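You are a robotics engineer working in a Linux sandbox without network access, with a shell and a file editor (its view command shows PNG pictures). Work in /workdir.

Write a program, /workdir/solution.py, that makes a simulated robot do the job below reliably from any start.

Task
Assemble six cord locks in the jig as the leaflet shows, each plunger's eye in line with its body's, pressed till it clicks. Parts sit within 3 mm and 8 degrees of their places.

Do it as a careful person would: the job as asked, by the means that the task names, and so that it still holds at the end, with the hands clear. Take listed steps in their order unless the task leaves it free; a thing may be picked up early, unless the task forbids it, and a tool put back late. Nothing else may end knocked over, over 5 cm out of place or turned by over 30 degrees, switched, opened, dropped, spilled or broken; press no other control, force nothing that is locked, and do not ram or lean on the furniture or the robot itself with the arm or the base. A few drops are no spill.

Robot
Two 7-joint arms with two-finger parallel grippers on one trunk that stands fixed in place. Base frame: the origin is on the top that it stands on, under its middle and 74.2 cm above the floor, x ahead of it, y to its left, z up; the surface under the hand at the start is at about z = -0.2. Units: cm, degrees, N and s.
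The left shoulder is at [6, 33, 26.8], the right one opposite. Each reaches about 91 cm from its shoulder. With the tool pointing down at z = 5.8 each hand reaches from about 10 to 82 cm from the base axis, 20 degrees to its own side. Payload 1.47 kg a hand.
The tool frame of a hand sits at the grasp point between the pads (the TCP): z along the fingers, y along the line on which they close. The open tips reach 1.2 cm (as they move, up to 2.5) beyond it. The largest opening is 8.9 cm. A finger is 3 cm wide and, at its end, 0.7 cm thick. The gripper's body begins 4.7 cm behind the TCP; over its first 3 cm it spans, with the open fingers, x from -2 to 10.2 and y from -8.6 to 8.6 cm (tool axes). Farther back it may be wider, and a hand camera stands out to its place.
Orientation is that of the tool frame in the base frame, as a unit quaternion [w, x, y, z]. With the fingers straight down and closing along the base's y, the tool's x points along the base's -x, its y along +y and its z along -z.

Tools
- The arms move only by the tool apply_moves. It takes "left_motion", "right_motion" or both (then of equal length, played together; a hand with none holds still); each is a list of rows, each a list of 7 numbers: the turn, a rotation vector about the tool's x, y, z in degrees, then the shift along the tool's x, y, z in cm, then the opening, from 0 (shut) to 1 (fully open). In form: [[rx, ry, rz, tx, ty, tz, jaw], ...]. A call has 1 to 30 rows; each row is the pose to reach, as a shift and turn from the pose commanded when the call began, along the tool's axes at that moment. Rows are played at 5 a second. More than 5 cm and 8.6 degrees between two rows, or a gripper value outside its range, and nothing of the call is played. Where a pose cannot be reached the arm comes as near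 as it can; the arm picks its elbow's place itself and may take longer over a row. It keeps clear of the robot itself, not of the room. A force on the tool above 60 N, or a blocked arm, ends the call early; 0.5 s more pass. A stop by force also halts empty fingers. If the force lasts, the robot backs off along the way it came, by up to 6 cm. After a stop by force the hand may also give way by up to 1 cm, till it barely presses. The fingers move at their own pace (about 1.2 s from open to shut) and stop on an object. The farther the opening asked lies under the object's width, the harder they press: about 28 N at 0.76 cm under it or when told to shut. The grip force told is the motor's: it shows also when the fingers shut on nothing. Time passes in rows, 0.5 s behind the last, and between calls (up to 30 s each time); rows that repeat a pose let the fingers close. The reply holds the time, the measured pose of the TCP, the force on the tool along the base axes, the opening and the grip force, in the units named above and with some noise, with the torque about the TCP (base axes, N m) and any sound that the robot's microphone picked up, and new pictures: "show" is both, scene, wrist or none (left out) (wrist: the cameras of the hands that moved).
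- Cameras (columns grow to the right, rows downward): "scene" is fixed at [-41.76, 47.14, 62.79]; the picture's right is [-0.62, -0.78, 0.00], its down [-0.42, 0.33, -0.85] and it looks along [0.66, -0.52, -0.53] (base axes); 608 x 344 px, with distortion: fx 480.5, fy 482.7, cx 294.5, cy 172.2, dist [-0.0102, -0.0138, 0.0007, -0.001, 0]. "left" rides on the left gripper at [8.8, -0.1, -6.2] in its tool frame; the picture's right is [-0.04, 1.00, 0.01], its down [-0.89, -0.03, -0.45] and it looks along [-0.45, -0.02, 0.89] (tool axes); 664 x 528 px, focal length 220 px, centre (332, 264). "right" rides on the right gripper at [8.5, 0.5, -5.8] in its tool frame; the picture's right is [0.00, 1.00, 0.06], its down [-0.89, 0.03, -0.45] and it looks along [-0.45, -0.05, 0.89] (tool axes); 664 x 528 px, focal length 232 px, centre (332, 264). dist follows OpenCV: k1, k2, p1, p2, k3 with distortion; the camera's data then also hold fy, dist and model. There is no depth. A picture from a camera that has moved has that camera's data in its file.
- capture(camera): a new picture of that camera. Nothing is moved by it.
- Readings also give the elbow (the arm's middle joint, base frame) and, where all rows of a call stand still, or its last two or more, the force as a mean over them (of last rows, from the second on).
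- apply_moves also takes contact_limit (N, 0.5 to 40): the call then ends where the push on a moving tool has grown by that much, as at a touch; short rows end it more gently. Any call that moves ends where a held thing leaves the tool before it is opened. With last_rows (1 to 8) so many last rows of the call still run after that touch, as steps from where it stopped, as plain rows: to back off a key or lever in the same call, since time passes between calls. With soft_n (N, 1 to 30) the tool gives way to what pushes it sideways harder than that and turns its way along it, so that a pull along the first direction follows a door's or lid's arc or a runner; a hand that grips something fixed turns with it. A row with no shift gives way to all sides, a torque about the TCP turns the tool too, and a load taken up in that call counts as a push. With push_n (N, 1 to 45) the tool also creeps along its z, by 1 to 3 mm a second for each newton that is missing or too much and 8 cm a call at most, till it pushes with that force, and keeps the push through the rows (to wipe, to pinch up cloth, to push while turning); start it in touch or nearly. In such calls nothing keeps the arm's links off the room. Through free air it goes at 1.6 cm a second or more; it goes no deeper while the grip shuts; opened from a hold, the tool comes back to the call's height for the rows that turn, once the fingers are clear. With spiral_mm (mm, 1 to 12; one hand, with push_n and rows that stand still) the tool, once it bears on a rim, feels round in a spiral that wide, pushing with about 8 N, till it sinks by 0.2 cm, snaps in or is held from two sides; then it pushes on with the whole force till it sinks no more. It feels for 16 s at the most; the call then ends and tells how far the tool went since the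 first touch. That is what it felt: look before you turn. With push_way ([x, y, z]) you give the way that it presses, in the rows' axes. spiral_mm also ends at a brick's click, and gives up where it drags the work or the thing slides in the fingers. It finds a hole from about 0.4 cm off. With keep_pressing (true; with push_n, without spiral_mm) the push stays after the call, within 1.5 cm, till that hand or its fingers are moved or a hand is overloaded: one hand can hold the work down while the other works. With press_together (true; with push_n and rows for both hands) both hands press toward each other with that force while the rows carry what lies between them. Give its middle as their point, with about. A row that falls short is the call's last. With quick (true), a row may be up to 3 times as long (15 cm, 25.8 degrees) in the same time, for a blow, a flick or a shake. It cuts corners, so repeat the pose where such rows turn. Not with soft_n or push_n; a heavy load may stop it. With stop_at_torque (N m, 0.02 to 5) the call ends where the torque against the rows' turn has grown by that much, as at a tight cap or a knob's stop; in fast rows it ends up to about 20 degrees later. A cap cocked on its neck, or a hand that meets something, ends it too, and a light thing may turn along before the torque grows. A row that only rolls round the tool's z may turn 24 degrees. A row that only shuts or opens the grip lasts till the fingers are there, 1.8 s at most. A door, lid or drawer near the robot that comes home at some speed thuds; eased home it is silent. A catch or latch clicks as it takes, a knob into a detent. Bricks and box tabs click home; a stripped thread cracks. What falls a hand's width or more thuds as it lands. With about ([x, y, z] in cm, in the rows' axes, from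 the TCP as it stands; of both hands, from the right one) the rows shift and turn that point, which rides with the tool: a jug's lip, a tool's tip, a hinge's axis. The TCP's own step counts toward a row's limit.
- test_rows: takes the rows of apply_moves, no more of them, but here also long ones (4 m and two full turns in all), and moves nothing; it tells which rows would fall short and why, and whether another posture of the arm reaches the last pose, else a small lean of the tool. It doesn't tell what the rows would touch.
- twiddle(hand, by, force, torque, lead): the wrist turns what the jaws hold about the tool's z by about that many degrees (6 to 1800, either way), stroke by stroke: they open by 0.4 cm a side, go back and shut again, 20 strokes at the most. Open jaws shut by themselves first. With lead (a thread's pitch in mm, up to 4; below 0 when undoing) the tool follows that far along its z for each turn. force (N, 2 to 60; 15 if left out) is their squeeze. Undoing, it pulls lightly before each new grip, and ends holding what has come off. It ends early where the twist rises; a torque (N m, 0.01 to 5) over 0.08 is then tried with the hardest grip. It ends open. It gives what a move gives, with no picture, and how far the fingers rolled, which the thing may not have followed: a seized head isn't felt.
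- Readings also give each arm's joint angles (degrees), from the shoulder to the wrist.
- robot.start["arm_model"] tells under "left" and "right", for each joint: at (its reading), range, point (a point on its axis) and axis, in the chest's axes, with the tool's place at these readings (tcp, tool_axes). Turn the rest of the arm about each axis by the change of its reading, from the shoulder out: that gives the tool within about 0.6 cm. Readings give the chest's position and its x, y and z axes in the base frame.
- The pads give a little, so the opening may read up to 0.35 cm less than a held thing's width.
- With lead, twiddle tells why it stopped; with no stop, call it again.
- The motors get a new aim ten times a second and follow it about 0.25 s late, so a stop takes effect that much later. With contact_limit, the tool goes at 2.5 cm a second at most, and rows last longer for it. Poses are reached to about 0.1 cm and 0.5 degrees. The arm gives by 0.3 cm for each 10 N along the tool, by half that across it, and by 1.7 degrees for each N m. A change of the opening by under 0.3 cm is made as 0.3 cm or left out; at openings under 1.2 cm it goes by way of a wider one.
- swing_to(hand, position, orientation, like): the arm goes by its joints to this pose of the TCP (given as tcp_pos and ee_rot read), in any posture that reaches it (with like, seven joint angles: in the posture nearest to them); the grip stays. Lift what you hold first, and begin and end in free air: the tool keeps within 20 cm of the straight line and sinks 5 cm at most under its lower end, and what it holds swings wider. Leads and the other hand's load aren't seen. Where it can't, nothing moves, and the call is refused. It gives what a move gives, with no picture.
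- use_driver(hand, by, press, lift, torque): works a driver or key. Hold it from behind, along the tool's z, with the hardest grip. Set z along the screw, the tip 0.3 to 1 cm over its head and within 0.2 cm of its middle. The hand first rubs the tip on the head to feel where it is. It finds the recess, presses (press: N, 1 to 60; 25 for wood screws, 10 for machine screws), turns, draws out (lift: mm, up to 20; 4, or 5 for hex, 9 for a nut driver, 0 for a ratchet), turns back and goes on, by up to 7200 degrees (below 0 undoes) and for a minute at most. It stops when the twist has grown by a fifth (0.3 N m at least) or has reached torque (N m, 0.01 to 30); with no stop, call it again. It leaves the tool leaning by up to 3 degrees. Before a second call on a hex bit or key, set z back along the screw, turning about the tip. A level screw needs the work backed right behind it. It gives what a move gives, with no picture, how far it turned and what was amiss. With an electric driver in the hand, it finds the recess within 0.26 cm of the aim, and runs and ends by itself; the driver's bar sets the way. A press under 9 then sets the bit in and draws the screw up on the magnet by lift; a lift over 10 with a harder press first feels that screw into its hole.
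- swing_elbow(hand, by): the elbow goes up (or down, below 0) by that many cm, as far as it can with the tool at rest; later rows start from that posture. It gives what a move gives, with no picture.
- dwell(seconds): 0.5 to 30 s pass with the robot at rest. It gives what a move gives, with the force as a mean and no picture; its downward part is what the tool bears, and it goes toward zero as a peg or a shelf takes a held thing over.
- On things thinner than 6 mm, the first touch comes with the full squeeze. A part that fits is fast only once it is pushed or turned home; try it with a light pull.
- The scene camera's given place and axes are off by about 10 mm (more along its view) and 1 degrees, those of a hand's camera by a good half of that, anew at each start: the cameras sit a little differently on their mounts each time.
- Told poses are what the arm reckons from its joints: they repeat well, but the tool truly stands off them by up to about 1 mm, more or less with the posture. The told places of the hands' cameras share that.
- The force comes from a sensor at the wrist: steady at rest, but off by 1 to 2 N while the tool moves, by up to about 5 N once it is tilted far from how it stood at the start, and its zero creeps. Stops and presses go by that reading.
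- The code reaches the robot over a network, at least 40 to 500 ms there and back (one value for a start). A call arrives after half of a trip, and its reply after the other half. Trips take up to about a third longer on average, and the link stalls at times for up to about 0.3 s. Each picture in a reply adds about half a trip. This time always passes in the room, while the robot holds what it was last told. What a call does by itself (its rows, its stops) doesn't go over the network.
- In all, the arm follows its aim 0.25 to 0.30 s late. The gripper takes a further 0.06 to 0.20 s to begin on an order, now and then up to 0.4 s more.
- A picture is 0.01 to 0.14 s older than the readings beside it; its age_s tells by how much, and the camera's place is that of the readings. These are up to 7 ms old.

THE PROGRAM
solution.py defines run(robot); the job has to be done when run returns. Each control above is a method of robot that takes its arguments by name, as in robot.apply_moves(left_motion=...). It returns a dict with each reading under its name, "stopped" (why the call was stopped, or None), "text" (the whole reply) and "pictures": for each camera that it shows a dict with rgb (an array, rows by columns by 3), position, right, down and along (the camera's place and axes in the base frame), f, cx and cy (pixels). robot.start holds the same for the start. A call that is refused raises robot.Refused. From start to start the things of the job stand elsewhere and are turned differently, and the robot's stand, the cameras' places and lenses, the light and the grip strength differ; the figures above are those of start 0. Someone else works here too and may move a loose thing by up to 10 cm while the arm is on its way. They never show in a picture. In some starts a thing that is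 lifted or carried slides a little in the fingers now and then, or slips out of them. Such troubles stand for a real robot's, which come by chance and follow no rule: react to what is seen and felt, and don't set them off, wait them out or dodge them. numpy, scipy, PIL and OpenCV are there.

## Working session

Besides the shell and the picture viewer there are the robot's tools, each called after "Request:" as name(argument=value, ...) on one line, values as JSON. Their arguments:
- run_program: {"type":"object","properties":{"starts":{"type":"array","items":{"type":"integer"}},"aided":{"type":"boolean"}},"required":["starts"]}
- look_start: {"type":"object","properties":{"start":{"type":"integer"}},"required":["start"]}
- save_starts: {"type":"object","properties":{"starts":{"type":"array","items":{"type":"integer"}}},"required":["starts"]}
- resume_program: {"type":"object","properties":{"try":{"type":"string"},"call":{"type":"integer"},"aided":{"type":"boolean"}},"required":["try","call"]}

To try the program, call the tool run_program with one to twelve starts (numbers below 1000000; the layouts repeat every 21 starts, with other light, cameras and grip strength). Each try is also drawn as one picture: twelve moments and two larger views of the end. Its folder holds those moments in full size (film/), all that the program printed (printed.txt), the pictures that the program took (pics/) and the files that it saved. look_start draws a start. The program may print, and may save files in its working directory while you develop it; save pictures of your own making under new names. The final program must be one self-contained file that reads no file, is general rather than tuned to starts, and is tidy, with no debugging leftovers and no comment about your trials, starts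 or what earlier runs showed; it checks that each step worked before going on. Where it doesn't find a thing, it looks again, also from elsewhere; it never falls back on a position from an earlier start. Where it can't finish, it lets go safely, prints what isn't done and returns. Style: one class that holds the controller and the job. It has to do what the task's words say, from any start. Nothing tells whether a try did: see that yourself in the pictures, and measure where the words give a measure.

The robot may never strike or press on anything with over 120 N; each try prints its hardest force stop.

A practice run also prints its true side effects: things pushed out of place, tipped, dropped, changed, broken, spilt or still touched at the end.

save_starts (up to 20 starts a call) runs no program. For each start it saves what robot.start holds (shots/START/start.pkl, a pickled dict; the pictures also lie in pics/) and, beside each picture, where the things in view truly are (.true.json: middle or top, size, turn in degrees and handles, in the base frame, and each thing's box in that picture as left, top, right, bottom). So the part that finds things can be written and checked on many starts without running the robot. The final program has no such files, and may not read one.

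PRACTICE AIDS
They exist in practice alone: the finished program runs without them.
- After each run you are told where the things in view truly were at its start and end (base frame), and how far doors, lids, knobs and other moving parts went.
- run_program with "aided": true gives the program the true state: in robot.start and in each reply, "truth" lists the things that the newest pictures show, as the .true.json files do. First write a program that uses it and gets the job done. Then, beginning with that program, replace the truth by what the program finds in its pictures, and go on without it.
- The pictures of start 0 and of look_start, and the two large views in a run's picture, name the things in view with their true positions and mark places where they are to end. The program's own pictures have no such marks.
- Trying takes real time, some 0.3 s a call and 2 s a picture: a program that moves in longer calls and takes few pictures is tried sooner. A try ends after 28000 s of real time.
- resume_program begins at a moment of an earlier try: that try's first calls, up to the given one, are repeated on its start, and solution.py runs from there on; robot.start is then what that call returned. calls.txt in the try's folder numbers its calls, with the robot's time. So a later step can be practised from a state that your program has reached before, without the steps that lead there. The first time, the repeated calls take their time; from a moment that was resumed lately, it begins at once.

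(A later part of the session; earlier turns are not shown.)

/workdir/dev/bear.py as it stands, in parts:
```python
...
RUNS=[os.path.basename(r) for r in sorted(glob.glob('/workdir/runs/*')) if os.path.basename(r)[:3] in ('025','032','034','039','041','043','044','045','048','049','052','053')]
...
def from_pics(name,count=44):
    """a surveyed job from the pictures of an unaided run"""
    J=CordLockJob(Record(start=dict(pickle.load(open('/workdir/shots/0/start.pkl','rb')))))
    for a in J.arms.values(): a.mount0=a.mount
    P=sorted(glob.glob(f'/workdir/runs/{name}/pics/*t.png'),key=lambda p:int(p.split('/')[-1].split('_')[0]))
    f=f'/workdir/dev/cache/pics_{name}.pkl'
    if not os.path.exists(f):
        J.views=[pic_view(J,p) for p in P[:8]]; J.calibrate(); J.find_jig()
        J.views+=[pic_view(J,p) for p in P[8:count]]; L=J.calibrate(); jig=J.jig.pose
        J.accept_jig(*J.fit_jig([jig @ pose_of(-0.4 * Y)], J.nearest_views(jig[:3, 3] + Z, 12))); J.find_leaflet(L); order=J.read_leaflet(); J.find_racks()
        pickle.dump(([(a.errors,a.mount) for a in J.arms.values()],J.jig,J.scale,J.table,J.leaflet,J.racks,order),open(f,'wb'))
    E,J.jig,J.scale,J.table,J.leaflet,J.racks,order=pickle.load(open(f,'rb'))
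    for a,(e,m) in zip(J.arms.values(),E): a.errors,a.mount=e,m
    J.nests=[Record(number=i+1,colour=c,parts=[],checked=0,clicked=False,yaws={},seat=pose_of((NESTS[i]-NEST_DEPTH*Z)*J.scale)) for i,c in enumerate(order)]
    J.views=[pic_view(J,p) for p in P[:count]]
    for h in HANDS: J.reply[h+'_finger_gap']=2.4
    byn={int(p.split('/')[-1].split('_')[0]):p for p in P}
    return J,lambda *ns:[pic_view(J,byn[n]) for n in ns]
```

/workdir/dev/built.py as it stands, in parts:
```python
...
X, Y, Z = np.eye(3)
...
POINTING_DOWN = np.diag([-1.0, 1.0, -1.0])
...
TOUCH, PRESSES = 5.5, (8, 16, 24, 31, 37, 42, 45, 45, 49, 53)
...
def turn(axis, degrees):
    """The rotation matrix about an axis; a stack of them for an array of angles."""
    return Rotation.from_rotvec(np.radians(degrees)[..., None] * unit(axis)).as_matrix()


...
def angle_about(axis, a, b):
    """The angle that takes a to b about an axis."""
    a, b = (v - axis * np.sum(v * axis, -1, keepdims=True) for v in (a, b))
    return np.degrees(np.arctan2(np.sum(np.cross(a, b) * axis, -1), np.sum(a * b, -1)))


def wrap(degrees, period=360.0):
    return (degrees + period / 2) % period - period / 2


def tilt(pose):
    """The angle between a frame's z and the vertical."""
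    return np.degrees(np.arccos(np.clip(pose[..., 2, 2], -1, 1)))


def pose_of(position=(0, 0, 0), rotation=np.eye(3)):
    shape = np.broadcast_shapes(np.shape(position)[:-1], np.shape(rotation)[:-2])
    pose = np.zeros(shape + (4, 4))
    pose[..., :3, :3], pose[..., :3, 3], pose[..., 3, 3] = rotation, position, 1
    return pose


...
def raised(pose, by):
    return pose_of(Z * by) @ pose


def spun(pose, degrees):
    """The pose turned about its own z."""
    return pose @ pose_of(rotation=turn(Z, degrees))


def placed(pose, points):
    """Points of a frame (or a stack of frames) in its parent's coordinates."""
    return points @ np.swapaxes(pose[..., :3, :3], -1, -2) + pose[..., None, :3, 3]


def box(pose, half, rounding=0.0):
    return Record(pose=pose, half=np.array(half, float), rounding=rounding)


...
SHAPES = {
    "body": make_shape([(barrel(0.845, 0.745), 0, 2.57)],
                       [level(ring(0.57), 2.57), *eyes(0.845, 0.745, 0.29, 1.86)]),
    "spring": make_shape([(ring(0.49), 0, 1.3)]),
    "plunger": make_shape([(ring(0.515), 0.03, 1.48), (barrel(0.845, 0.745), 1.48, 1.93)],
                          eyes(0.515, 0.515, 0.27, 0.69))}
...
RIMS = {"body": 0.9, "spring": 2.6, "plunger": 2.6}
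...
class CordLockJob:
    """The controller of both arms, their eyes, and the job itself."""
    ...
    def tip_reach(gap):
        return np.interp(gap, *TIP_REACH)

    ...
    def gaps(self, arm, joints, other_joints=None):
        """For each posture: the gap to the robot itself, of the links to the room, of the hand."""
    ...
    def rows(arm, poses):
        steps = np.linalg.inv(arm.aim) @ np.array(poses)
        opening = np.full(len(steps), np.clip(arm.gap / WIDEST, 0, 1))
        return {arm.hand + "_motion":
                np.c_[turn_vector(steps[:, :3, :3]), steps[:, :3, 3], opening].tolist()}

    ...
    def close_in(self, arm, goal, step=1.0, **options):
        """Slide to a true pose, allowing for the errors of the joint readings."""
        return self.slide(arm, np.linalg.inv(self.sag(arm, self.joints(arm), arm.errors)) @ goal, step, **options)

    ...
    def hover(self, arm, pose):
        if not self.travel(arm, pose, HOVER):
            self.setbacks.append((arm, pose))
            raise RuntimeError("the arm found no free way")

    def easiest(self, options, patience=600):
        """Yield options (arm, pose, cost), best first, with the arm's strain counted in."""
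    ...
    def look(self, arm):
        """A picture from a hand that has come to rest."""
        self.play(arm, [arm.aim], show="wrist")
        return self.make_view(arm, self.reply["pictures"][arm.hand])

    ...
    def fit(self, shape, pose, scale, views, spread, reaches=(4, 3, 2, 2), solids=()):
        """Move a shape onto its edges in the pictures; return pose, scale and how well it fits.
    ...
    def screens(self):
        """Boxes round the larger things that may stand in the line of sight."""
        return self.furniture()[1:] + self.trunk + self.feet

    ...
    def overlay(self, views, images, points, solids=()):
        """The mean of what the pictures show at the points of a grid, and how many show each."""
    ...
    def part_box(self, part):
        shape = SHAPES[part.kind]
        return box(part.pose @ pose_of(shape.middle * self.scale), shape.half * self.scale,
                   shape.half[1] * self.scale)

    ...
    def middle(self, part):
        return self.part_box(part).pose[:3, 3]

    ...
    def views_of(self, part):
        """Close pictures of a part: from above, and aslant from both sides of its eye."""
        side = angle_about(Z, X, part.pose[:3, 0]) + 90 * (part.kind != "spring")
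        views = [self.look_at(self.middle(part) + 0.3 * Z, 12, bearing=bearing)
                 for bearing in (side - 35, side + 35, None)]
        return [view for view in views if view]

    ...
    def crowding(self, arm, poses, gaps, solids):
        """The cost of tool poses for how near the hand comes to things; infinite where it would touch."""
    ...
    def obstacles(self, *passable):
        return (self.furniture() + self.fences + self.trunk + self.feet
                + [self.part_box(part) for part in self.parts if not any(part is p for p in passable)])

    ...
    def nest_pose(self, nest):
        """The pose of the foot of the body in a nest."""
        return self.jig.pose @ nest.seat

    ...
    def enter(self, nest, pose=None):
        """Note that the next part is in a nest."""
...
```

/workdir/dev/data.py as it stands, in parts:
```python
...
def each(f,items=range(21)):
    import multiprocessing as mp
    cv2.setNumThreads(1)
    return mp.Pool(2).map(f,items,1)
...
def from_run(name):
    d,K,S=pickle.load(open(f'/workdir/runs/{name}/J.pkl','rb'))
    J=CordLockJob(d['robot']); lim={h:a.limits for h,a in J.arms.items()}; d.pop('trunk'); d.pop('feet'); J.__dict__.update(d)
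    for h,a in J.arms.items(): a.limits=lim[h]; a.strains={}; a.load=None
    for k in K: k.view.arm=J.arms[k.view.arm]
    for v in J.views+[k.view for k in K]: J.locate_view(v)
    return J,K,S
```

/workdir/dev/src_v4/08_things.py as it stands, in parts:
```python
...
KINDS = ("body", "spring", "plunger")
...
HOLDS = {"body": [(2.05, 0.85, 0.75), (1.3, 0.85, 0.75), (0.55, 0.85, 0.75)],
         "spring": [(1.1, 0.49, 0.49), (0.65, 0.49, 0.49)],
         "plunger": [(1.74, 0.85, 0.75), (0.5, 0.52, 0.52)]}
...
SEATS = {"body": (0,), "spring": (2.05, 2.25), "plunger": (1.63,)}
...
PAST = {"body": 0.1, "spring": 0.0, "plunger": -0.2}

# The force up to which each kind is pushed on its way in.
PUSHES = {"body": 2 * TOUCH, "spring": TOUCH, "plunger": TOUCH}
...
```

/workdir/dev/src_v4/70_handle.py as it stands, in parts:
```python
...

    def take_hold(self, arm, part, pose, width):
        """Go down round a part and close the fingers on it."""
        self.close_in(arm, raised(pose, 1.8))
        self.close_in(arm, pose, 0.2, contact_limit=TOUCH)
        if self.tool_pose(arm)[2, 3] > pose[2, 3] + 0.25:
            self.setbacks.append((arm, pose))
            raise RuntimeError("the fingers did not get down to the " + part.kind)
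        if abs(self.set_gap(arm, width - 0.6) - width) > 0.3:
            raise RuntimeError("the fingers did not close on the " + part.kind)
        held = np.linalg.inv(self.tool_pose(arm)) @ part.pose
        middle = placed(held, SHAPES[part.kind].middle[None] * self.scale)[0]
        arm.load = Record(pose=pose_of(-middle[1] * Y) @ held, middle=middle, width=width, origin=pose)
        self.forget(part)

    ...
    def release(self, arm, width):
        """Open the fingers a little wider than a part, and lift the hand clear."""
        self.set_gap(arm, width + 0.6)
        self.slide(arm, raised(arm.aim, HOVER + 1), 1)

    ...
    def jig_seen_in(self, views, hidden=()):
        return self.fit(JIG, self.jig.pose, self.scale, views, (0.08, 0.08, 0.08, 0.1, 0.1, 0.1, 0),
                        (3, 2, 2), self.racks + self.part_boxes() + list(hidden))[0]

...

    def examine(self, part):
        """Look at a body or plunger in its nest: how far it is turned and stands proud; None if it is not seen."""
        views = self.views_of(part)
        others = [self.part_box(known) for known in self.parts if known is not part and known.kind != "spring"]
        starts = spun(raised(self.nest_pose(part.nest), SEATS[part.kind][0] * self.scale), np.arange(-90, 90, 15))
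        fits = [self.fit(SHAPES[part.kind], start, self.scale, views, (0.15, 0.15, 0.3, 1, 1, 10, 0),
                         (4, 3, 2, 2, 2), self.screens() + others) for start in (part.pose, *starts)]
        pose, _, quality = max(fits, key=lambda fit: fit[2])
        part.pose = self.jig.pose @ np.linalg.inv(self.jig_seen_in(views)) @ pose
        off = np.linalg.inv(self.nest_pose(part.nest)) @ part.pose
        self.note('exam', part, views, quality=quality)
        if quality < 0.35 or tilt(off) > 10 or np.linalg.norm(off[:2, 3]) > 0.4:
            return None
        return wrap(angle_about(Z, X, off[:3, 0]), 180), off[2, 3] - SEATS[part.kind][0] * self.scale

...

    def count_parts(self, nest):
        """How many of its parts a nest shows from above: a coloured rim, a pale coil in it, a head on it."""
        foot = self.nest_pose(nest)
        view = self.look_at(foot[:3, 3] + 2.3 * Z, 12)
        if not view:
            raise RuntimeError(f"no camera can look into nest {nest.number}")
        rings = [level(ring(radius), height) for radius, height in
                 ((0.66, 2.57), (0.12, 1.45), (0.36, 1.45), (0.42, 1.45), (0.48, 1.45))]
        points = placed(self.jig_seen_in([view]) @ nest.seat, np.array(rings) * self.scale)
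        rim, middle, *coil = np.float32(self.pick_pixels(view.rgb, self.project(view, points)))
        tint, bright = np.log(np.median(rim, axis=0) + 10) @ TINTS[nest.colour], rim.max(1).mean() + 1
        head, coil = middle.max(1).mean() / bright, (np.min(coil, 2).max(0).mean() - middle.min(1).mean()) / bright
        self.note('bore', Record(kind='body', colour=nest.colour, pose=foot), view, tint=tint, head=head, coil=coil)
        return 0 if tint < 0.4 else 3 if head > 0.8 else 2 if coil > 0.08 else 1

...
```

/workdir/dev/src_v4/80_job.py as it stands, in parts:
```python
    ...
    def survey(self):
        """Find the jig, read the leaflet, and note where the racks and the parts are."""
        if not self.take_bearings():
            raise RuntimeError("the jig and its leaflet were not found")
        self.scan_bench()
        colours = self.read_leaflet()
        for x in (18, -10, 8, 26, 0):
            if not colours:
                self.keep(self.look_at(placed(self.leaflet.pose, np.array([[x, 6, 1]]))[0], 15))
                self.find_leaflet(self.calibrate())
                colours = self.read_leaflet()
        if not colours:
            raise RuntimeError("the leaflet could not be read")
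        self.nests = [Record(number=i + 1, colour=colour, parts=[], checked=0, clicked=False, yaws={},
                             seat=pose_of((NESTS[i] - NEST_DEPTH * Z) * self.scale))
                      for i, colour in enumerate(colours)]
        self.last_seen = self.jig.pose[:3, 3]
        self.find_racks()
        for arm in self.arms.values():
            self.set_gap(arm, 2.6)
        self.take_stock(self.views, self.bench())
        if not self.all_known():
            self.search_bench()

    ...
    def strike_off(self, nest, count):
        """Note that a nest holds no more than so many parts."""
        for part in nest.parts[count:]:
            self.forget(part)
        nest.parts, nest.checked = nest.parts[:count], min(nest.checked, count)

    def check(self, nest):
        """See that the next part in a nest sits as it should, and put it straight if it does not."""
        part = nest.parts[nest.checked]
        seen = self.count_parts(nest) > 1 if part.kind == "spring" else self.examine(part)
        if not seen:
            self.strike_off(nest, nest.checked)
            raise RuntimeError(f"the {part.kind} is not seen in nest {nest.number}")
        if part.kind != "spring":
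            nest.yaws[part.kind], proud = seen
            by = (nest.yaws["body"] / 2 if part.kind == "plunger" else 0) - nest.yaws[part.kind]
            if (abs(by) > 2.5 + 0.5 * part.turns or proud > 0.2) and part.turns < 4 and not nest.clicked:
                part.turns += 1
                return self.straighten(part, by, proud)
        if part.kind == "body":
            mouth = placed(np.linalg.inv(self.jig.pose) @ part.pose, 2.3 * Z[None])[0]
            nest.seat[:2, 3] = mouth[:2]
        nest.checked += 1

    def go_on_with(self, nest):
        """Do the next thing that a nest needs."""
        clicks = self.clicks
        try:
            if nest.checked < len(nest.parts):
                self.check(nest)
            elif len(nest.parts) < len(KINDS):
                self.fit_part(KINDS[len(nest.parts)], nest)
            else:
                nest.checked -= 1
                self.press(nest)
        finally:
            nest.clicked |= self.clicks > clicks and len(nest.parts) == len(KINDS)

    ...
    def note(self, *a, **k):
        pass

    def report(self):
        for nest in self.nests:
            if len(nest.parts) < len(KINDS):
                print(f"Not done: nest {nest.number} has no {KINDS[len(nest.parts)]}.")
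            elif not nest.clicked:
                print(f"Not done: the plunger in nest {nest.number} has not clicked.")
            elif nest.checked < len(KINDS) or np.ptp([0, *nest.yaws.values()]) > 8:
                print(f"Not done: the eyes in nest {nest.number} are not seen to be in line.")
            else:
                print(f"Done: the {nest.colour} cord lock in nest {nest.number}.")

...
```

View /tmp/s.png

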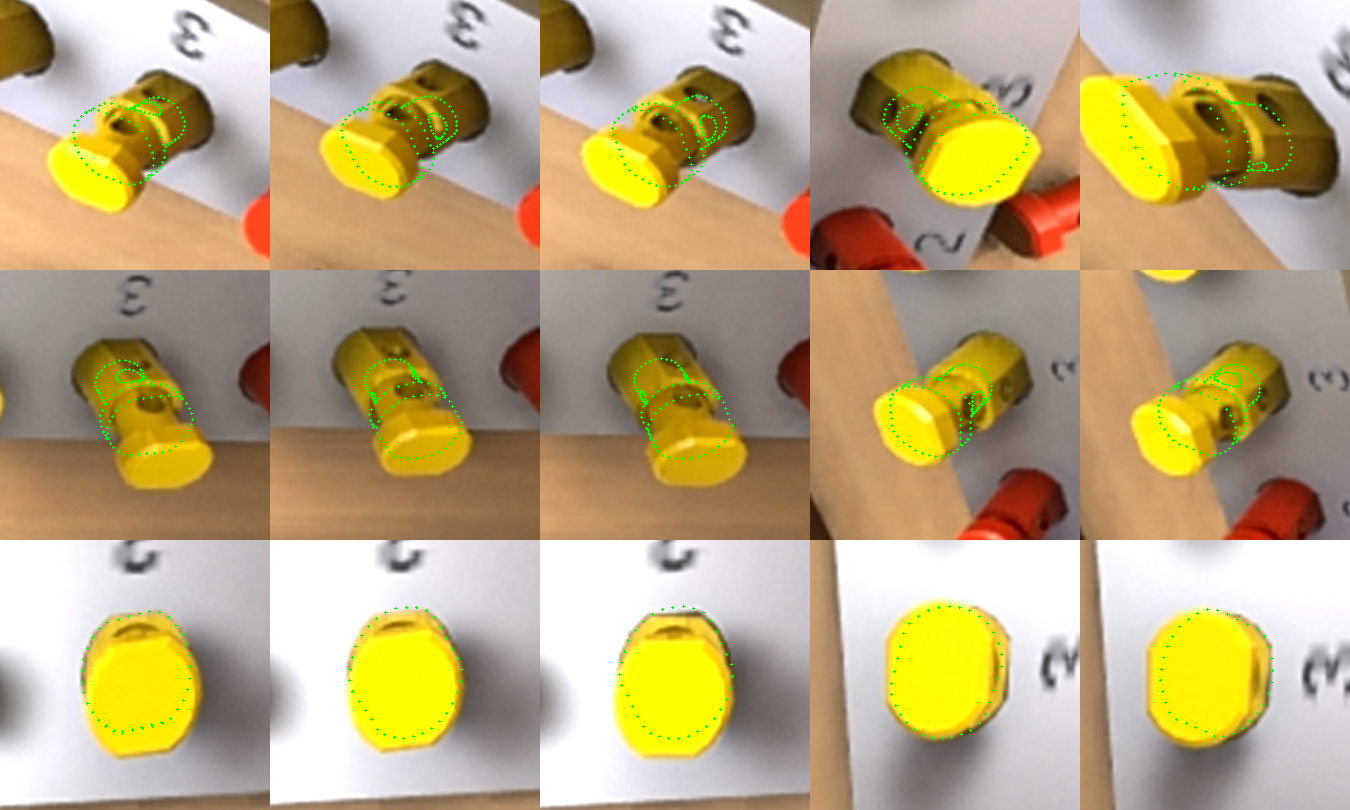

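```bash
cd /workdir && cat src/60_plan.py; grep -n "def close_in" -A16 src/30_move.py; grep -n "def hover" -A14 src/30_move.py; grep -n "def slide" -A14 src/30_move.py; grep -n "def play" -A30 src/30_move.py;  grep -n "def arrived" -A22 src/30_move.py
```

```text
    # --------------------------------------------------------- planning grips

    def crowding(self, arm, poses, gaps, solids):
        """The cost of tool poses for how near the hand comes to things; infinite where it would touch."""
        tips = placed(poses, np.concatenate([self.finger_points(gap) for gap in gaps]))
        near = [solid for solid in solids[1:] if box_distance(poses[:, :3, 3], solid).min() < 5]
        fingers = np.minimum(clearance(tips, 0, near), 2 * (tips[..., 2].min(1) - self.table) - 0.1)
        palm = self.hand_gap(arm, poses, max(gaps), solids, fingers=False)
        cost = 12 * np.maximum(0, 0.45 - fingers) ** 2 + 1.5 * np.maximum(0, 1.5 - palm) ** 2
        return np.where((fingers > 0.02) & (palm > 0.3), cost, np.inf)

    def obstacles(self, *passable):
        return (self.furniture() + self.fences + self.trunk + self.feet
                + [self.part_box(part) for part in self.parts if not any(part is p for p in passable)])

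    def pinches(self, part):
        """Where the fingers can close on a part: point, direction, width, and if it can go in so."""
        _, flat_way, axis = part.pose[:3, :3].T
        lying = abs(axis[2]) < 0.7
        ways = np.outer((1, -1), unit(np.cross(Z, axis))) if lying else turn(axis, np.arange(0, 360, 15)) @ flat_way
        for (i, (height, radius, flat)), way in itertools.product(enumerate(HOLDS[part.kind]), ways):
            square, point = abs(way @ flat_way), part.pose[:3, 3] + height * self.scale * axis
            width = 2 * self.scale * (flat if square > 0.99 else radius)
            if lying:
                for skew in (0, 14, -14):
                    yield point, turn(Z, skew) @ way, width, i == 0 and not skew
            elif (radius == flat or not 0.8 < square < 0.99) and (i == 0 or axis[2] < 0):
                yield point, way, width, i == 0
        if abs(axis[2]) < 0.3:
            outline = placed(part.pose, SHAPES[part.kind].points * self.scale)
            for way in np.cross(Z, ways):
                yield self.middle(part), way, 2 * SHAPES[part.kind].half[2] * self.scale, False
                for diagonal in turn(Z, np.array([-35, 35])) @ way:
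                    corners = outline[np.argsort(outline @ diagonal)[[0, -1]]]
                    yield corners.mean(0), diagonal, np.ptp(corners @ diagonal), False

    def placing_costs(self, arm, poses, width, solids):
        return ((180 - tilt(poses)) / 40) ** 2 + self.crowding(arm, poses, (width, width + 0.6), solids)

    def grips(self, part, to_fit, goals, costs):
        """The grips on a resting part for which there is room, with the least cost of using each."""
        leans, asides, depths = np.transpose(list(itertools.product(
            np.arange(-60, 61, 7.5 if 45 < tilt(part.pose) < 135 else 15), (-1, -0.5, 0, 0.5, 1), (0.42, 0.28))))
        solids, outline = self.obstacles(part), placed(part.pose, SHAPES[part.kind].points * self.scale)
        order, options = np.argsort(costs), []
        unlike = order[np.unique(np.round(goals[order, 2], 2), axis=0, return_index=True)[1]]
        for (point, way, width, fits), arm in itertools.product(self.pinches(part), self.arms.values()):
            down = unit(way * way[2] - Z)
            shifts = np.c_[asides * (1.5 - depths), 0 * depths, depths - self.tip_reach(width)]
            poses = pose_of(point, np.c_[np.cross(way, down), way, down] @ turn(Y, leans)) @ pose_of(shifts)
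            x, y, z = placed(np.linalg.inv(poses), outline).T
            jammed = np.any((abs(x) < 1.6) & (z < self.tip_reach(width) + 0.1) & (abs(y) > width / 2 + 0.2), 0)
            if jammed.all() or to_fit and not fits:
                continue
            holds = np.linalg.inv(part.pose) @ poses
            wide, narrow = (self.crowding(arm, poses, (width, width + play), solids) for play in (0.9, 0.5))
            taking = (np.minimum(wide, narrow + 0.5) + (leans / 40) ** 2 + 0.4 * asides ** 2 + 10 * (0.42 - depths)
                      + 8 * max(0, width / self.scale - 2 * SHAPES[part.kind].half[2])
                      + 0.7 * (abs(way @ part.pose[:3, 2]) > 0.1))
            placing = np.min([costs[i] + self.placing_costs(arm, goals[i] @ holds, width, solids[:1])
                              for i in unlike], axis=0)
            options += [Record(arm=arm, pose=poses[i], hold=holds[i], width=width, placing=placing[i],
                               opening=width + (0.9 if wide[i] < narrow[i] + 0.5 else 0.5), cost=taking[i] + placing[i])
                        for i in np.flatnonzero(~jammed & np.isfinite(taking + placing)
                                                & ((tilt(holds) > 127) | (not to_fit)))]
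        return options

    def plan(self, part, goals, costs, nest=None):
        """The easiest way to take a part and bring it to one of the goals, or None."""
        solids, best = self.obstacles(part, *(nest.parts if nest and part.kind == "plunger" else [])), None
        for grip in itertools.islice(self.easiest(self.grips(part, bool(nest), goals, costs), 3000), 150):
            if best and grip.cost + 1 > best.cost:
                break
            poses = goals @ grip.hold
            totals = grip.cost - grip.placing + costs + self.placing_costs(grip.arm, poses, grip.width, solids)
            options = [Record(arm=grip.arm, pose=pose, grip=grip, goal=goal, nest=nest, cost=total)
                       for pose, goal, total in zip(poses, goals, totals)
                       if total < (best.cost if best else np.inf) and abs(pose[2, 1]) < 0.2]
            found = next(self.easiest(options, 60), None)
            if found and (not best or found.cost < best.cost):
                best = found
        return best

    def bench_goals(self, part, leans):
        """Poses of a part, tipped by one of the leans, at a few places with much room; and their costs."""
        points = self.grid(raised(self.jig.pose, -JIG_HEIGHT * self.scale), (-24, 38), (-18, 18), 1.5).reshape(-1, 3)
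        room = np.minimum(clearance(points[:, None], 0, self.obstacles(part)[1:]),
                          clearance(points[:, None] + 10 * Z, 8, self.screens()))
        hinge = np.cross(part.pose[:3, 2], Z) if 45 < tilt(part.pose) < 135 else part.pose[:3, 0]
        goals, costs = [], []
        for rank in range(4):
            place = points[room.argmax()]
            for (i, lean), yaw in itertools.product(enumerate(leans), range(0, 360, 45)):
                goals.append(self.resting(part.kind, turn(Z, yaw) @ turn(hinge, lean) @ part.pose[:3, :3], place))
                costs.append(0.3 * (rank + i) if room.max() > 2.8 else np.inf)
            room[np.linalg.norm(points - place, axis=1) < 9] = 0
        return np.array(goals), np.array(costs)

    def plan_next_move(self, part, nest):
        """The easiest way to bring a part into a nest, or None.

        A part that stands on its head is first laid down, and a body that lies is first stood up.
        """
        now = tilt(part.pose)
        if now > 135:
            return self.plan(part, *self.bench_goals(part, (60, -60)))
        if now > 45 and part.kind == "body":
            return self.plan(part, *self.bench_goals(part, (now, now - 8, now - 16)))
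        yaws, seats = np.arange(0, 360, 30 if part.kind == "spring" else 180), SEATS[part.kind]
        goals = np.concatenate([spun(raised(self.nest_pose(nest), seat * self.scale), yaws) for seat in seats])
        costs = np.repeat(2.0 * np.arange(len(seats)), len(yaws))
        plan = self.plan(part, goals, costs, nest)
        if not plan and part.kind == "spring" and now > 45:
            part.pose = part.pose @ pose_of(2 * SHAPES["spring"].middle * self.scale, turn(X, 180))
            plan = self.plan(part, goals, costs, nest)
        return plan

    def plan_setting_aside(self, part, nest):
        """The easiest way to move a part to a clear place; with a nest, so that the next move is easy."""
        (goals, costs), pose, plans = self.bench_goals(part, [0]), part.pose, []
        while len(plans) < 8:
            plan = self.plan(part, goals, costs)
            if not plan or not nest:
                return plans[0] if plans else plan
            part.pose = plan.goal
            onward, part.pose = self.plan_next_move(part, nest), pose
            plan.cost = onward.cost if onward else np.inf
            plans = sorted([*plans, plan], key=lambda known: known.cost)
            if plan.cost < EASY:
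                break
            costs[np.abs(goals - plan.goal).max((1, 2)) < 0.1] = np.inf
        return plans[0]

    def nest_pose(self, nest):
        """The pose of the foot of the body in a nest."""
        return self.jig.pose @ nest.seat
54:    def close_in(self, arm, goal, step=1.0, **options):
55-        """Slide to a true pose, allowing for the errors of the joint readings."""
56-        return self.slide(arm, np.linalg.inv(self.sag(arm, self.joints(arm), arm.errors)) @ goal, step, **options)
57-
58-    def set_gap(self, arm, gap):
59-        arm.gap = gap
60-        self.play(arm, [arm.aim] * 2)
61-        return self.reply[arm.hand + "_finger_gap"]
62-
63-    def way_is_free(self, arm, joints):
64-        """Whether a run of postures keeps its distance, or at least what its ends have."""
65-        fading = np.linalg.norm(self.forward(arm, joints)[:, None, :3, 3]
66-                                - self.forward(arm, joints[[0, -1]])[:, :3, 3], axis=-1)
67-        for gap, wanted in zip(self.gaps(arm, joints), (2.0, 3.5, 1.8)):
68-            if np.any(gap < np.minimum(wanted, (gap[[0, -1]] - 0.3 + 0.1 * fading).min(1))):
69-                return False
70-        return self.margins(arm, joints[1:]).min() > 2
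241:    def hover(self, arm, pose):
242-        if not self.travel(arm, pose, HOVER):
243-            self.setbacks.append((arm, pose))
244-            raise RuntimeError("the arm found no free way")
245-
246-    def easiest(self, options, patience=600):
247-        """Yield options (arm, pose, cost), best first, with the arm's strain counted in."""
248-        queue = [(option.cost, i, False) for i, option in enumerate(options)]
249-        heapq.heapify(queue)
250-        while queue:
251-            cost, i, counted = heapq.heappop(queue)
252-            if counted:
253-                options[i].cost = cost
254-                yield options[i]
255-            elif patience > 0:
51:    def slide(self, arm, goal, step=4.5, **options):
52-        return self.play(arm, self.line(arm.aim, goal, step), **options)
53-
54-    def close_in(self, arm, goal, step=1.0, **options):
55-        """Slide to a true pose, allowing for the errors of the joint readings."""
56-        return self.slide(arm, np.linalg.inv(self.sag(arm, self.joints(arm), arm.errors)) @ goal, step, **options)
57-
58-    def set_gap(self, arm, gap):
59-        arm.gap = gap
60-        self.play(arm, [arm.aim] * 2)
61-        return self.reply[arm.hand + "_finger_gap"]
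62-
63-    def way_is_free(self, arm, joints):
64-        """Whether a run of postures keeps its distance, or at least what its ends have."""
65-        fading = np.linalg.norm(self.forward(arm, joints)[:, None, :3, 3]
42:    def play(self, arm, poses, **options):
43-        """Take the tool through the poses; False if it was stopped or fell short."""
44-        for first in range(0, len(poses), 30):
45-            chunk = poses[first:first + 30]
46-            self.reply = self.robot.apply_moves(**self.rows(arm, chunk), **options)
47-            if not self.arrived(arm, chunk):
48-                return False
49-        return True
50-
51-    def slide(self, arm, goal, step=4.5, **options):
52-        return self.play(arm, self.line(arm.aim, goal, step), **options)
53-
54-    def close_in(self, arm, goal, step=1.0, **options):
55-        """Slide to a true pose, allowing for the errors of the joint readings."""
56-        return self.slide(arm, np.linalg.inv(self.sag(arm, self.joints(arm), arm.errors)) @ goal, step, **options)
57-
58-    def set_gap(self, arm, gap):
59-        arm.gap = gap
60-        self.play(arm, [arm.aim] * 2)
61-        return self.reply[arm.hand + "_finger_gap"]
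62-
63-    def way_is_free(self, arm, joints):
64-        """Whether a run of postures keeps its distance, or at least what its ends have."""
65-        fading = np.linalg.norm(self.forward(arm, joints)[:, None, :3, 3]
66-                                - self.forward(arm, joints[[0, -1]])[:, :3, 3], axis=-1)
67-        for gap, wanted in zip(self.gaps(arm, joints), (2.0, 3.5, 1.8)):
68-            if np.any(gap < np.minimum(wanted, (gap[[0, -1]] - 0.3 + 0.1 * fading).min(1))):
69-                return False
70-        return self.margins(arm, joints[1:]).min() > 2
71-
72-    def trail(self, arm, joints, poses):
27:    def arrived(self, arm, way):
28-        """Note where on its way the arm is now aimed, and tell whether that is the end."""
29-        told, stopped = self.told_pose(arm), self.reply["stopped"]
30-        goal = min(way, key=lambda pose: np.linalg.norm(pose - told)) if stopped else way[-1]
31-        off = np.linalg.inv(goal) @ told
32-        off = np.r_[off[:3, 3], turn_vector(off[:3, :3])]
33-        beyond = off - np.clip(off, -LEAST_STEP, LEAST_STEP)
34-        on_way = np.all(np.abs(beyond) < 7 * LEAST_STEP) and (not stopped or "row's line" in stopped)
35-        arm.aim = goal @ small_pose(beyond) if on_way else told
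36-        self.listen()
37-        if arm.load and self.reply[arm.hand + "_finger_gap"] < arm.gap + 0.15:
38-            arm.load, self.last_seen = None, arm.aim[:3, 3]
39-            raise RuntimeError("the part slipped out of the fingers")
40-        return on_way and not stopped
41-
42-    def play(self, arm, poses, **options):
43-        """Take the tool through the poses; False if it was stopped or fell short."""
44-        for first in range(0, len(poses), 30):
45-            chunk = poses[first:first + 30]
46-            self.reply = self.robot.apply_moves(**self.rows(arm, chunk), **options)
47-            if not self.arrived(arm, chunk):
48-                return False
49-        return True
```

```bash
cd /workdir && cat > dev/t72.py <<'E'
exec(open('/workdir/dev/bear.py').read())
import time
J,get=from_pics('054_start69315')
for n in J.nests: J.enter(n); J.enter(n)
for n in J.nests[:3]: J.enter(n)
nest=J.nests[2]; part=nest.parts[-1]; p0=part.pose.copy(); rows=[]
for ns in ((620,622,624),(653,655,657),(704,706,708),(778,781,783),(798,800,802)):
    V=get(*ns); part.pose=p0.copy(); t=time.time()
    others = [J.part_box(known) for known in J.parts if known is not part and known.kind != "spring"]
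    mouth = raised(J.nest_pose(nest), RIMS["plunger"] * J.scale)
    starts=[mouth @ pose_of(rotation=turn(turn(Z, way) @ X, lean) @ turn(Z, yaw)) @ pose_of(-depth * J.scale * Z)
            for lean, depth in ((8, 0.6), (20, 0.5), (35,0.3)) for way in range(0, 360, 45) for yaw in (0, 60, 120)]
    fits=sorted([J.fit(SHAPES['plunger'], s, J.scale, V, (0.15, 0.15, 0.3, 8, 8, 10, 0),(4, 3, 2, 2, 2), J.screens() + others) for s in starts],key=lambda f:-f[2])
    part.pose=fits[0][0]; off=np.linalg.inv(J.nest_pose(nest))@part.pose
    print(np.array([f[2] for f in fits[:8]]).round(2),'off',off[:3,3],'tilt %.1f yaw %.1f'%(tilt(off),angle_about(Z,X,off[:3,0])),'mid',J.middle(part),'%.1fs'%(time.time()-t))
    body=nest.parts[0]
    others = [J.part_box(known) for known in J.parts if known.nest is not nest and known.kind != "spring"]+[box(part.pose@pose_of(1.7*J.scale*Z),np.array([.85,.75,.23])*J.scale),box(part.pose@pose_of(1.2*J.scale*Z),np.array([.5,.5,.4])*J.scale)]
    f=max([J.fit(SHAPES['body'], s, J.scale, V, (0.15, 0.15, 0.1, 1, 1, 10, 0),(4, 3, 2, 2, 2), J.screens() + others) for s in spun(body.pose,np.arange(-30,31,15))],key=lambda f:f[2])
    off=np.linalg.inv(J.nest_pose(nest))@f[0]; print('   body',off[:3,3],'tilt %.1f yaw %.1f q %.2f'%(tilt(off),angle_about(Z,X,off[:3,0]),f[2]))
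    rows.append(np.vstack([overlay(J,v,SHAPES['plunger'],part.pose,J.scale,45,3) for v in V]))
cv2.imwrite('/tmp/s.png',np.hstack(rows)[...,::-1])
E
python3 dev/t72.py
```

```text
[0.63 0.63 0.49 0.47 0.44 0.43 0.42 0.4 ] off [ 0.033 -0.09   2.062] tilt 14.7 yaw 3.6 mid [ 40.482 -30.56    2.469] 2.4s
   body [0.013 0.004 0.02 ] tilt 0.8 yaw 2.4 q 0.58
[0.64 0.63 0.62 0.53 0.53 0.52 0.45 0.43] off [ 0.061 -0.093  2.039] tilt 12.6 yaw 4.3 mid [ 40.47  -30.606   2.454] 2.7s
   body [ 0.053 -0.052  0.003] tilt 0.6 yaw 2.7 q 0.59
[0.62 0.61 0.61 0.51 0.5  0.44 0.43 0.42] off [ 0.046 -0.097  2.048] tilt 11.8 yaw -2.1 mid [ 40.477 -30.634   2.466] 2.8s
   body [0.004 0.008 0.085] tilt 1.6 yaw -2.6 q 0.60
[0.65 0.65 0.65 0.64 0.59 0.55 0.55 0.54] off [-0.009 -0.037  1.98 ] tilt 10.1 yaw -4.5 mid [ 40.484 -30.589   2.403] 3.1s
   body [ 0.003 -0.026  0.012] tilt 0.2 yaw -5.1 q 0.62
[0.64 0.64 0.6  0.52 0.48 0.43 0.4  0.39] off [ 0.046 -0.104  2.026] tilt 11.7 yaw -3.4 mid [ 40.463 -30.63    2.444] 3.1s
   body [ 0.018 -0.045  0.053] tilt 0.2 yaw -4.6 q 0.64
```

View /tmp/s.png

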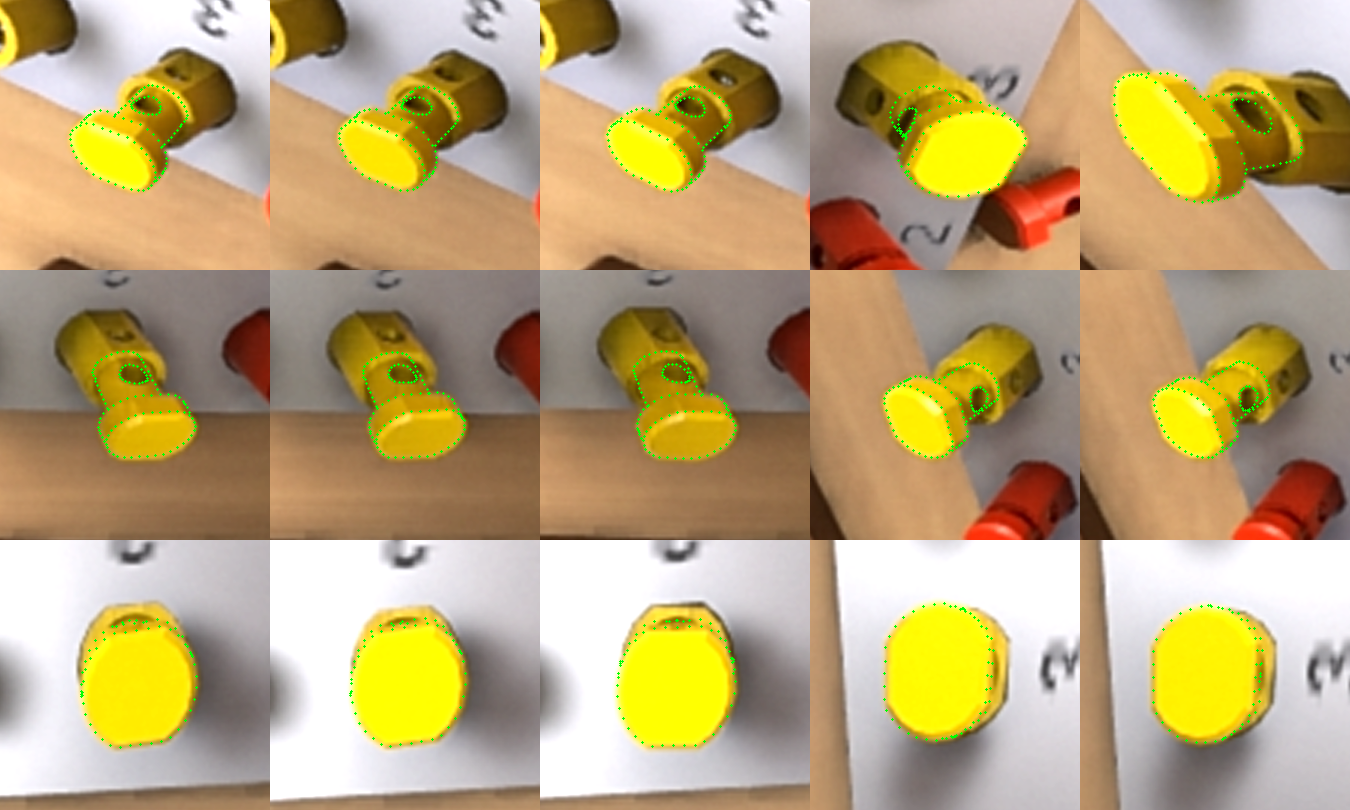

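```bash
cd /workdir && python3 - <<'E'
exec(open('dev/ed.py').read())
s=open('src/70_handle.py').read()
a=s.index('    def examine(self, part):'); b=s.index('    def count_parts')
s=s[:a]+'''    def offset(self, part):
        """How a fitted part sits in its nest: its turn, its lean, how far it is aside and stands proud."""
        off = np.linalg.inv(self.nest_pose(part.nest)) @ part.pose
        return Record(yaw=wrap(angle_about(Z, X, off[:3, 0]), 180), lean=tilt(off), aside=np.linalg.norm(off[:2, 3]),
                      proud=off[2, 3] - SEATS[part.kind][0] * self.scale)

    def askew_in(self, nest):
        """Poses in which a plunger may be caught askew in the mouth of a body."""
        mouth = raised(self.nest_pose(nest), RIMS["plunger"] * self.scale)
        return [spun(mouth @ pose_of(rotation=turn(turn(Z, way) @ X, lean)), yaw) @ pose_of(-depth * self.scale * Z)
                for lean, depth in ((8, 0.6), (20, 0.5), (35, 0.3))
                for way in range(0, 360, 45) for yaw in (0, 60, 120)]

    def locate_fitted(self, part, views, starts, solids, leeway=1):
        """The best fit of a part in its nest from several starts: its pose and how well it fits."""
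        fits = [self.fit(SHAPES[part.kind], start, self.scale, views, (0.15, 0.15, 0.3, leeway, leeway, 10, 0),
                         (4, 3, 2, 2, 2), solids) for start in starts]
        pose, _, quality = max(fits, key=lambda fit: fit[2])
        return self.jig.pose @ np.linalg.inv(self.jig_seen_in(views)) @ pose, quality

    def examine(self, part):
        """Note how a body sits in its nest, or a plunger and the body under it; False if it is not seen there."""
        views, nest, body = self.views_of(part), part.nest, part.nest.parts[0]
        solids = self.screens() + [self.part_box(known) for known in self.parts
                                   if known.nest is not nest and known.kind != "spring"]
        under = [] if part is body else [self.part_box(body)]
        starts = spun(raised(self.nest_pose(nest), SEATS[part.kind][0] * self.scale), np.arange(-90, 90, 15))
        part.pose, quality = self.locate_fitted(part, views, [part.pose, *starts], solids + under)
        if under:
            askew = self.locate_fitted(part, views, self.askew_in(nest), solids + under, 8)
            if askew[1] > quality + 0.08:
                part.pose, quality = askew
            over = [box(part.pose @ pose_of(height * self.scale * Z), np.multiply(half, self.scale))
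                    for height, half in ((1.7, (0.85, 0.75, 0.23)), (1.2, (0.5, 0.5, 0.4)))]
            pose, sure = self.locate_fitted(body, views, spun(body.pose, np.arange(-45, 46, 15)), solids + over)
            body.pose = pose if sure > 0.4 else body.pose
        off = self.offset(part)
        self.note('exam', part, views, quality=quality, body=self.offset(body).yaw, **vars(off))
        return quality > 0.35 and off.aside < 0.4 and off.lean < (40 if under else 10)

    def from_above(self, part, gaps, depth):
        """The easiest pose in which the fingers, along a fitted part, reach that far below its top."""
        frame = part.pose
        if self.offset(part).lean < 5:
            frame = pose_of(rotation=turn(Z, angle_about(Z, X, frame[:3, 0])))
        yaws = np.array([yaw for yaw in range(0, 360, 15) if not depth or abs(wrap(yaw, 180)) > 50])
        height = SHAPES[part.kind].half[2] * self.scale + self.tip_reach(gaps[0]) - depth
        poses = pose_of(self.middle(part) + height * frame[:3, 2], frame[:3, :3] @ turn(Z, yaws) @ POINTING_DOWN)
        options = [Record(arm=arm, pose=pose,
                          cost=cost + np.linalg.norm(pose - arm.aim, axis=0) @ [0.2, 0.2, 0, 0.02])
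                   for arm in self.arms.values()
                   for pose, cost in zip(poses, self.crowding(arm, poses, gaps, self.obstacles(*part.nest.parts)))
                   if np.isfinite(cost)]
        option = next(self.easiest(options), None)
        if not option:
            raise RuntimeError(f"no hand can get at nest {part.nest.number}")
        arm = option.arm
        arm.gap = gaps[-1]
        self.hover(arm, option.pose)
        return arm, self.jig_seen_in([self.look(arm)]) @ np.linalg.inv(self.jig.pose) @ option.pose

    def straighten(self, part, by):
        """Turn a fitted part about its axis; where it stands proud, set it upright and push it down."""
        width, off = 2 * HOLDS[part.kind][0][1] * self.scale, self.offset(part)
        part.turns += 1
        arm, pose = self.from_above(part, (width, width + 0.7), 0.45)
        self.take_hold(arm, part, pose, width, -pose[:3, 2])
        arm.load = None
        self.parts.append(part)
        if off.proud > PROUD:
            seated = spun(raised(self.nest_pose(part.nest), SEATS[part.kind][0] * self.scale), off.yaw + by)
            seated = spun(seated, 180 * (seated[:3, 0] @ part.pose[:3, 0] < 0))
            pose = raised(seated, -PAST[part.kind]) @ np.linalg.inv(part.pose) @ pose
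            self.close_in(arm, raised(pose, off.proud + PAST[part.kind]), 0.3, contact_limit=2 * TOUCH)
            self.close_in(arm, pose, 0.1, contact_limit=PUSHES[part.kind])
        else:
            self.close_in(arm, spun(pose, -by), contact_limit=2 * TOUCH)
        self.note('straightened', part, None, by=by, force=self.reply[arm.hand + '_ft_force'], stop=bool(self.reply['stopped']))
        self.release(arm, width)
        part.pose = spun(part.pose, by)

'''+s[b:]
s=s.replace('''    def take_hold(self, arm, part, pose, width):
        """Go down round a part and close the fingers on it."""
        self.close_in(arm, raised(pose, 1.8))
''','''    def take_hold(self, arm, part, pose, width, up=Z):
        """Go down round a part and close the fingers on it."""
        self.close_in(arm, pose_of(1.8 * up) @ pose)
''')
open('src/70_handle.py','w').write(s)
s=open('src/80_job.py').read()
a=s.index('    def check(self, nest):'); b=s.index('    def go_on_with')
s=s[:a]+'''    def check(self, nest):
        """See that the next part in a nest sits as it should, and put it straight if it does not."""
        part, body = nest.parts[nest.checked], nest.parts[0]
        seen = self.count_parts(nest) > 1 if part.kind == "spring" else self.examine(part)
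        if not seen:
            self.strike_off(nest, nest.checked)
            raise RuntimeError(f"the {part.kind} is not seen in nest {nest.number}")
        if part.kind != "spring":
            off, twist = self.offset(part), 0 if part is body else self.offset(body).yaw
            if abs(twist) > 4.5 and off.proud < PROUD and body.turns < 6:
                return self.straighten(body, -twist)
            by = twist / 2 - off.yaw
            if (abs(by) > 2.5 + 0.5 * part.turns or off.proud > PROUD) and part.turns < 4 and not nest.clicked:
                return self.straighten(part, by)
        if part is body:
            mouth = placed(np.linalg.inv(self.jig.pose) @ part.pose, 2.3 * Z[None])[0]
            nest.seat[:2, 3] = mouth[:2]
        nest.checked += 1

'''+s[b:]
s=s.replace("clicked=False, yaws={},","clicked=False,")
s=s.replace('''            elif nest.checked < len(KINDS) or np.ptp([0, *nest.yaws.values()]) > 8:''','''            elif nest.checked < len(KINDS) or np.ptp([0] + [self.offset(part).yaw for part in nest.parts[::2]]) > 8:''')
open('src/80_job.py','w').write(s)
s=open('src/08_things.py').read()
s=s.replace('''# The force up to which each kind is pushed''','''# How far above that height a fitted part counts as not home.
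PROUD = 0.2

# The force up to which each kind is pushed''')
open('src/08_things.py','w').write(s)
E
grep -n "yaws" src/80_job.py
cat > dev/t73.py <<'E'
exec(open('/workdir/dev/bear.py').read())
def one(name):
    J,K,S=from_run(name); out=[]
    G={}
    for k in K:
        if k.tag=='exam' and k.kind=='plunger' and k.truth: G.setdefault(k.call,[]).append(k)
    for ks in G.values():
        V=[k.view for k in ks]; k=ks[0]
        nest=min(J.nests,key=lambda n:np.linalg.norm((J.nest_pose(n)-k.pose)[:2,3]))
        J.parts=[]
        for n in J.nests:
            n.parts=[]; J.enter(n); J.enter(n)
            if n.number<=nest.number: J.enter(n)
        J.views_of=lambda p:V; info={}; J.note=lambda *a,**kk:info.update(kk)
        q=[]; lf=CordLockJob.locate_fitted
        def spy(*a): r=lf(J,*a); q.append(r[1]); return r
        J.locate_fitted=spy
        ok=J.examine(nest.parts[2]); jy=angle_about(Z,X,J.jig.pose[:3,0])
        B=[t for v in V for t in (v.truth or []) if t['name']=='cord lock body' and np.linalg.norm((t['centre']-J.nest_pose(nest)[:3,3])[:2])<0.8]
        b=J.offset(nest.parts[0])
        out.append((ok,*q,info['lean'],info['proud'],wrap(info['yaw']-(k.truth['yaw']-jy),180),wrap(b.yaw-(B[0]['yaw']-jy),180) if B else np.nan,b.lean,b.proud))
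    o=np.array(out,float)
    if len(o): print(name,len(o),'ok',o[:,0].all(),'gain %.2f'%(o[:,2]-o[:,1]).max(),'qb %.2f'%o[:,3].min(),'lean %.1f proud %.2f'%(o[:,4].max(),o[:,5].max()),'dp %.1f db %.1f'%(np.abs(o[:,6]).max(),np.nanmax(np.abs(o[:,7]))),'bl %.1f bp %.2f'%(o[:,8].max(),o[:,9].max()),flush=True)
    return o
R=[r for r in RUNS if r[:3] in ('039','043','044') and os.path.exists(f'/workdir/runs/{r}/J.pkl')]
o=np.concatenate([o for o in each(one,R) if len(o)])
print(len(o),'plunger sd',o[:,6].std(),'body sd',np.nanstd(o[:,7]),np.nanpercentile(np.abs(o[:,7]),[50,90,99]))
E
timeout 570 python3 dev/t73.py
```

```text
039_start29 13 ok True gain 0.00 qb 0.48 lean 1.2 proud 0.05 dp 1.2 db 1.6 bl 1.1 bp 0.06
039_start27 13 ok True gain 0.00 qb 0.59 lean 1.3 proud 0.04 dp 3.5 db 1.3 bl 0.9 bp 0.06
039_start30 14 ok True gain 0.01 qb 0.55 lean 0.7 proud 0.05 dp 1.0 db 0.9 bl 1.2 bp 0.06
039_start31 14 ok True gain 0.01 qb 0.50 lean 1.0 proud 0.03 dp 3.0 db 1.0 bl 1.4 bp 0.06
039_start35 4 ok True gain 0.00 qb 0.58 lean 0.7 proud 0.04 dp 1.1 db 1.6 bl 1.1 bp 0.05
039_start32 13 ok True gain 0.00 qb 0.58 lean 1.1 proud 0.05 dp 0.9 db 0.7 bl 0.8 bp 0.06
039_start38 17 ok True gain 0.01 qb 0.56 lean 1.6 proud 0.09 dp 5.1 db 2.3 bl 1.8 bp 0.10
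039_start39 15 ok True gain 0.01 qb 0.45 lean 1.0 proud 0.04 dp 3.6 db 2.1 bl 1.6 bp 0.08
039_start40 15 ok True gain 0.00 qb 0.57 lean 1.1 proud 0.05 dp 8.4 db 1.3 bl 1.1 bp 0.06
044_start43 12 ok True gain 0.01 qb 0.46 lean 2.3 proud 0.04 dp 1.6 db 2.7 bl 1.4 bp 0.08
044_start48 10 ok True gain 0.01 qb 0.54 lean 0.9 proud 0.05 dp 2.4 db 1.1 bl 1.0 bp 0.07
044_start45 14 ok True gain 0.00 qb 0.59 lean 1.4 proud 0.06 dp 1.8 db 1.0 bl 0.9 bp 0.05
044_start50 12 ok True gain 0.01 qb 0.47 lean 1.3 proud 0.02 dp 1.2 db 2.2 bl 1.4 bp 0.07
044_start55 12 ok True gain 0.00 qb 0.57 lean 1.3 proud 0.09 dp 1.6 db 1.1 bl 0.9 bp 0.11
044_start62 12 ok True gain 0.01 qb 0.55 lean 1.3 proud 0.04 dp 1.5 db 0.8 bl 0.8 bp 0.05
190 plunger sd 1.107185424552568 body sd 0.8319487781753693 [0.499 1.385 2.195]
```

```bash
cd /workdir && sed -e "s/^R=.*/R=['039_start40','039_start38']/" -e "s/        out.append((ok/        e=wrap(info['yaw']-(k.truth['yaw']-jy),180)\n        if abs(e)>3: print(name,k.call,'new',round(info['yaw'],1),'old',round(wrap(angle_about(Z,X,k.pose[:3,0])-jy,180),1),'truth per view',[round(wrap(t['yaw']-jy,180),1) for v in V for t in v.truth if t['name']=='loose plunger' and np.linalg.norm((t['centre']-J.nest_pose(nest)[:3,3])[:2])<0.8])\n        out.append((ok/" dev/t73.py > /tmp/t73b.py && python3 /tmp/t73b.py; cat dev/x5.py
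```

```text
039_start40 465 new 7.8 old 7.7 truth per view [7.4]
039_start40 15 ok True gain 0.00 qb 0.57 lean 1.1 proud 0.05 dp 8.4 db 1.3 bl 1.1 bp 0.06
039_start38 566 new -43.3 old -43.8 truth per view [-38.2, -38.2, -38.2]
039_start38 17 ok True gain 0.01 qb 0.56 lean 1.6 proud 0.09 dp 5.1 db 2.3 bl 1.8 bp 0.10
32 plunger sd 1.9375520924273326 body sd 1.0968058198386452 [0.767 2.034 2.273]

_insert = Dbg.insert
def insert(J, part, plan, nest):
    if not hasattr(J, 'todo'):
        J.rng = np.random.default_rng(int(J.scale * 1e3))
        J.todo = dict(zip(J.rng.permutation(5)[:3] + 1, ((28, 1.85, .42), (40, 1.85, .5), (58, 1.75, .6))))
    if part.kind == 'body' and nest.number in J.todo:
        lean, z, off = J.todo.pop(nest.number); arm = plan.arm
        straight = plan.goal @ np.linalg.inv(arm.load.pose); best = None
        for sign in (1, -1):
            R = turn(straight[:3, 1], sign * lean) @ plan.goal[:3, :3]
            goal = pose_of(plan.goal[:3, 3] + J.scale * (z * Z + off * unit(R[:, 2] * [1, 1, 0])), R) @ pose_of(-SHAPES['body'].middle * J.scale)
            pose = goal @ np.linalg.inv(arm.load.pose)
            cost = J.least_strain(arm, pose) + J.placing_costs(arm, pose[None], arm.load.width, J.obstacles())[0]
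            if np.isfinite(cost) and (best is None or cost < best[0]): best = cost, pose
        if best:
            J.hover(arm, best[1]); J.lower(arm, best[1], 1.0); J.let_go(arm)
            print('INJECTED cocked body', nest.number, lean)
            return plan.goal
    return _insert(J, part, plan, nest)
Dbg.insert = insert
def assemble(J):
    J.survey()
    for nest in J.nests:
        J.build_up(nest, 1)
Dbg.assemble = assemble
```

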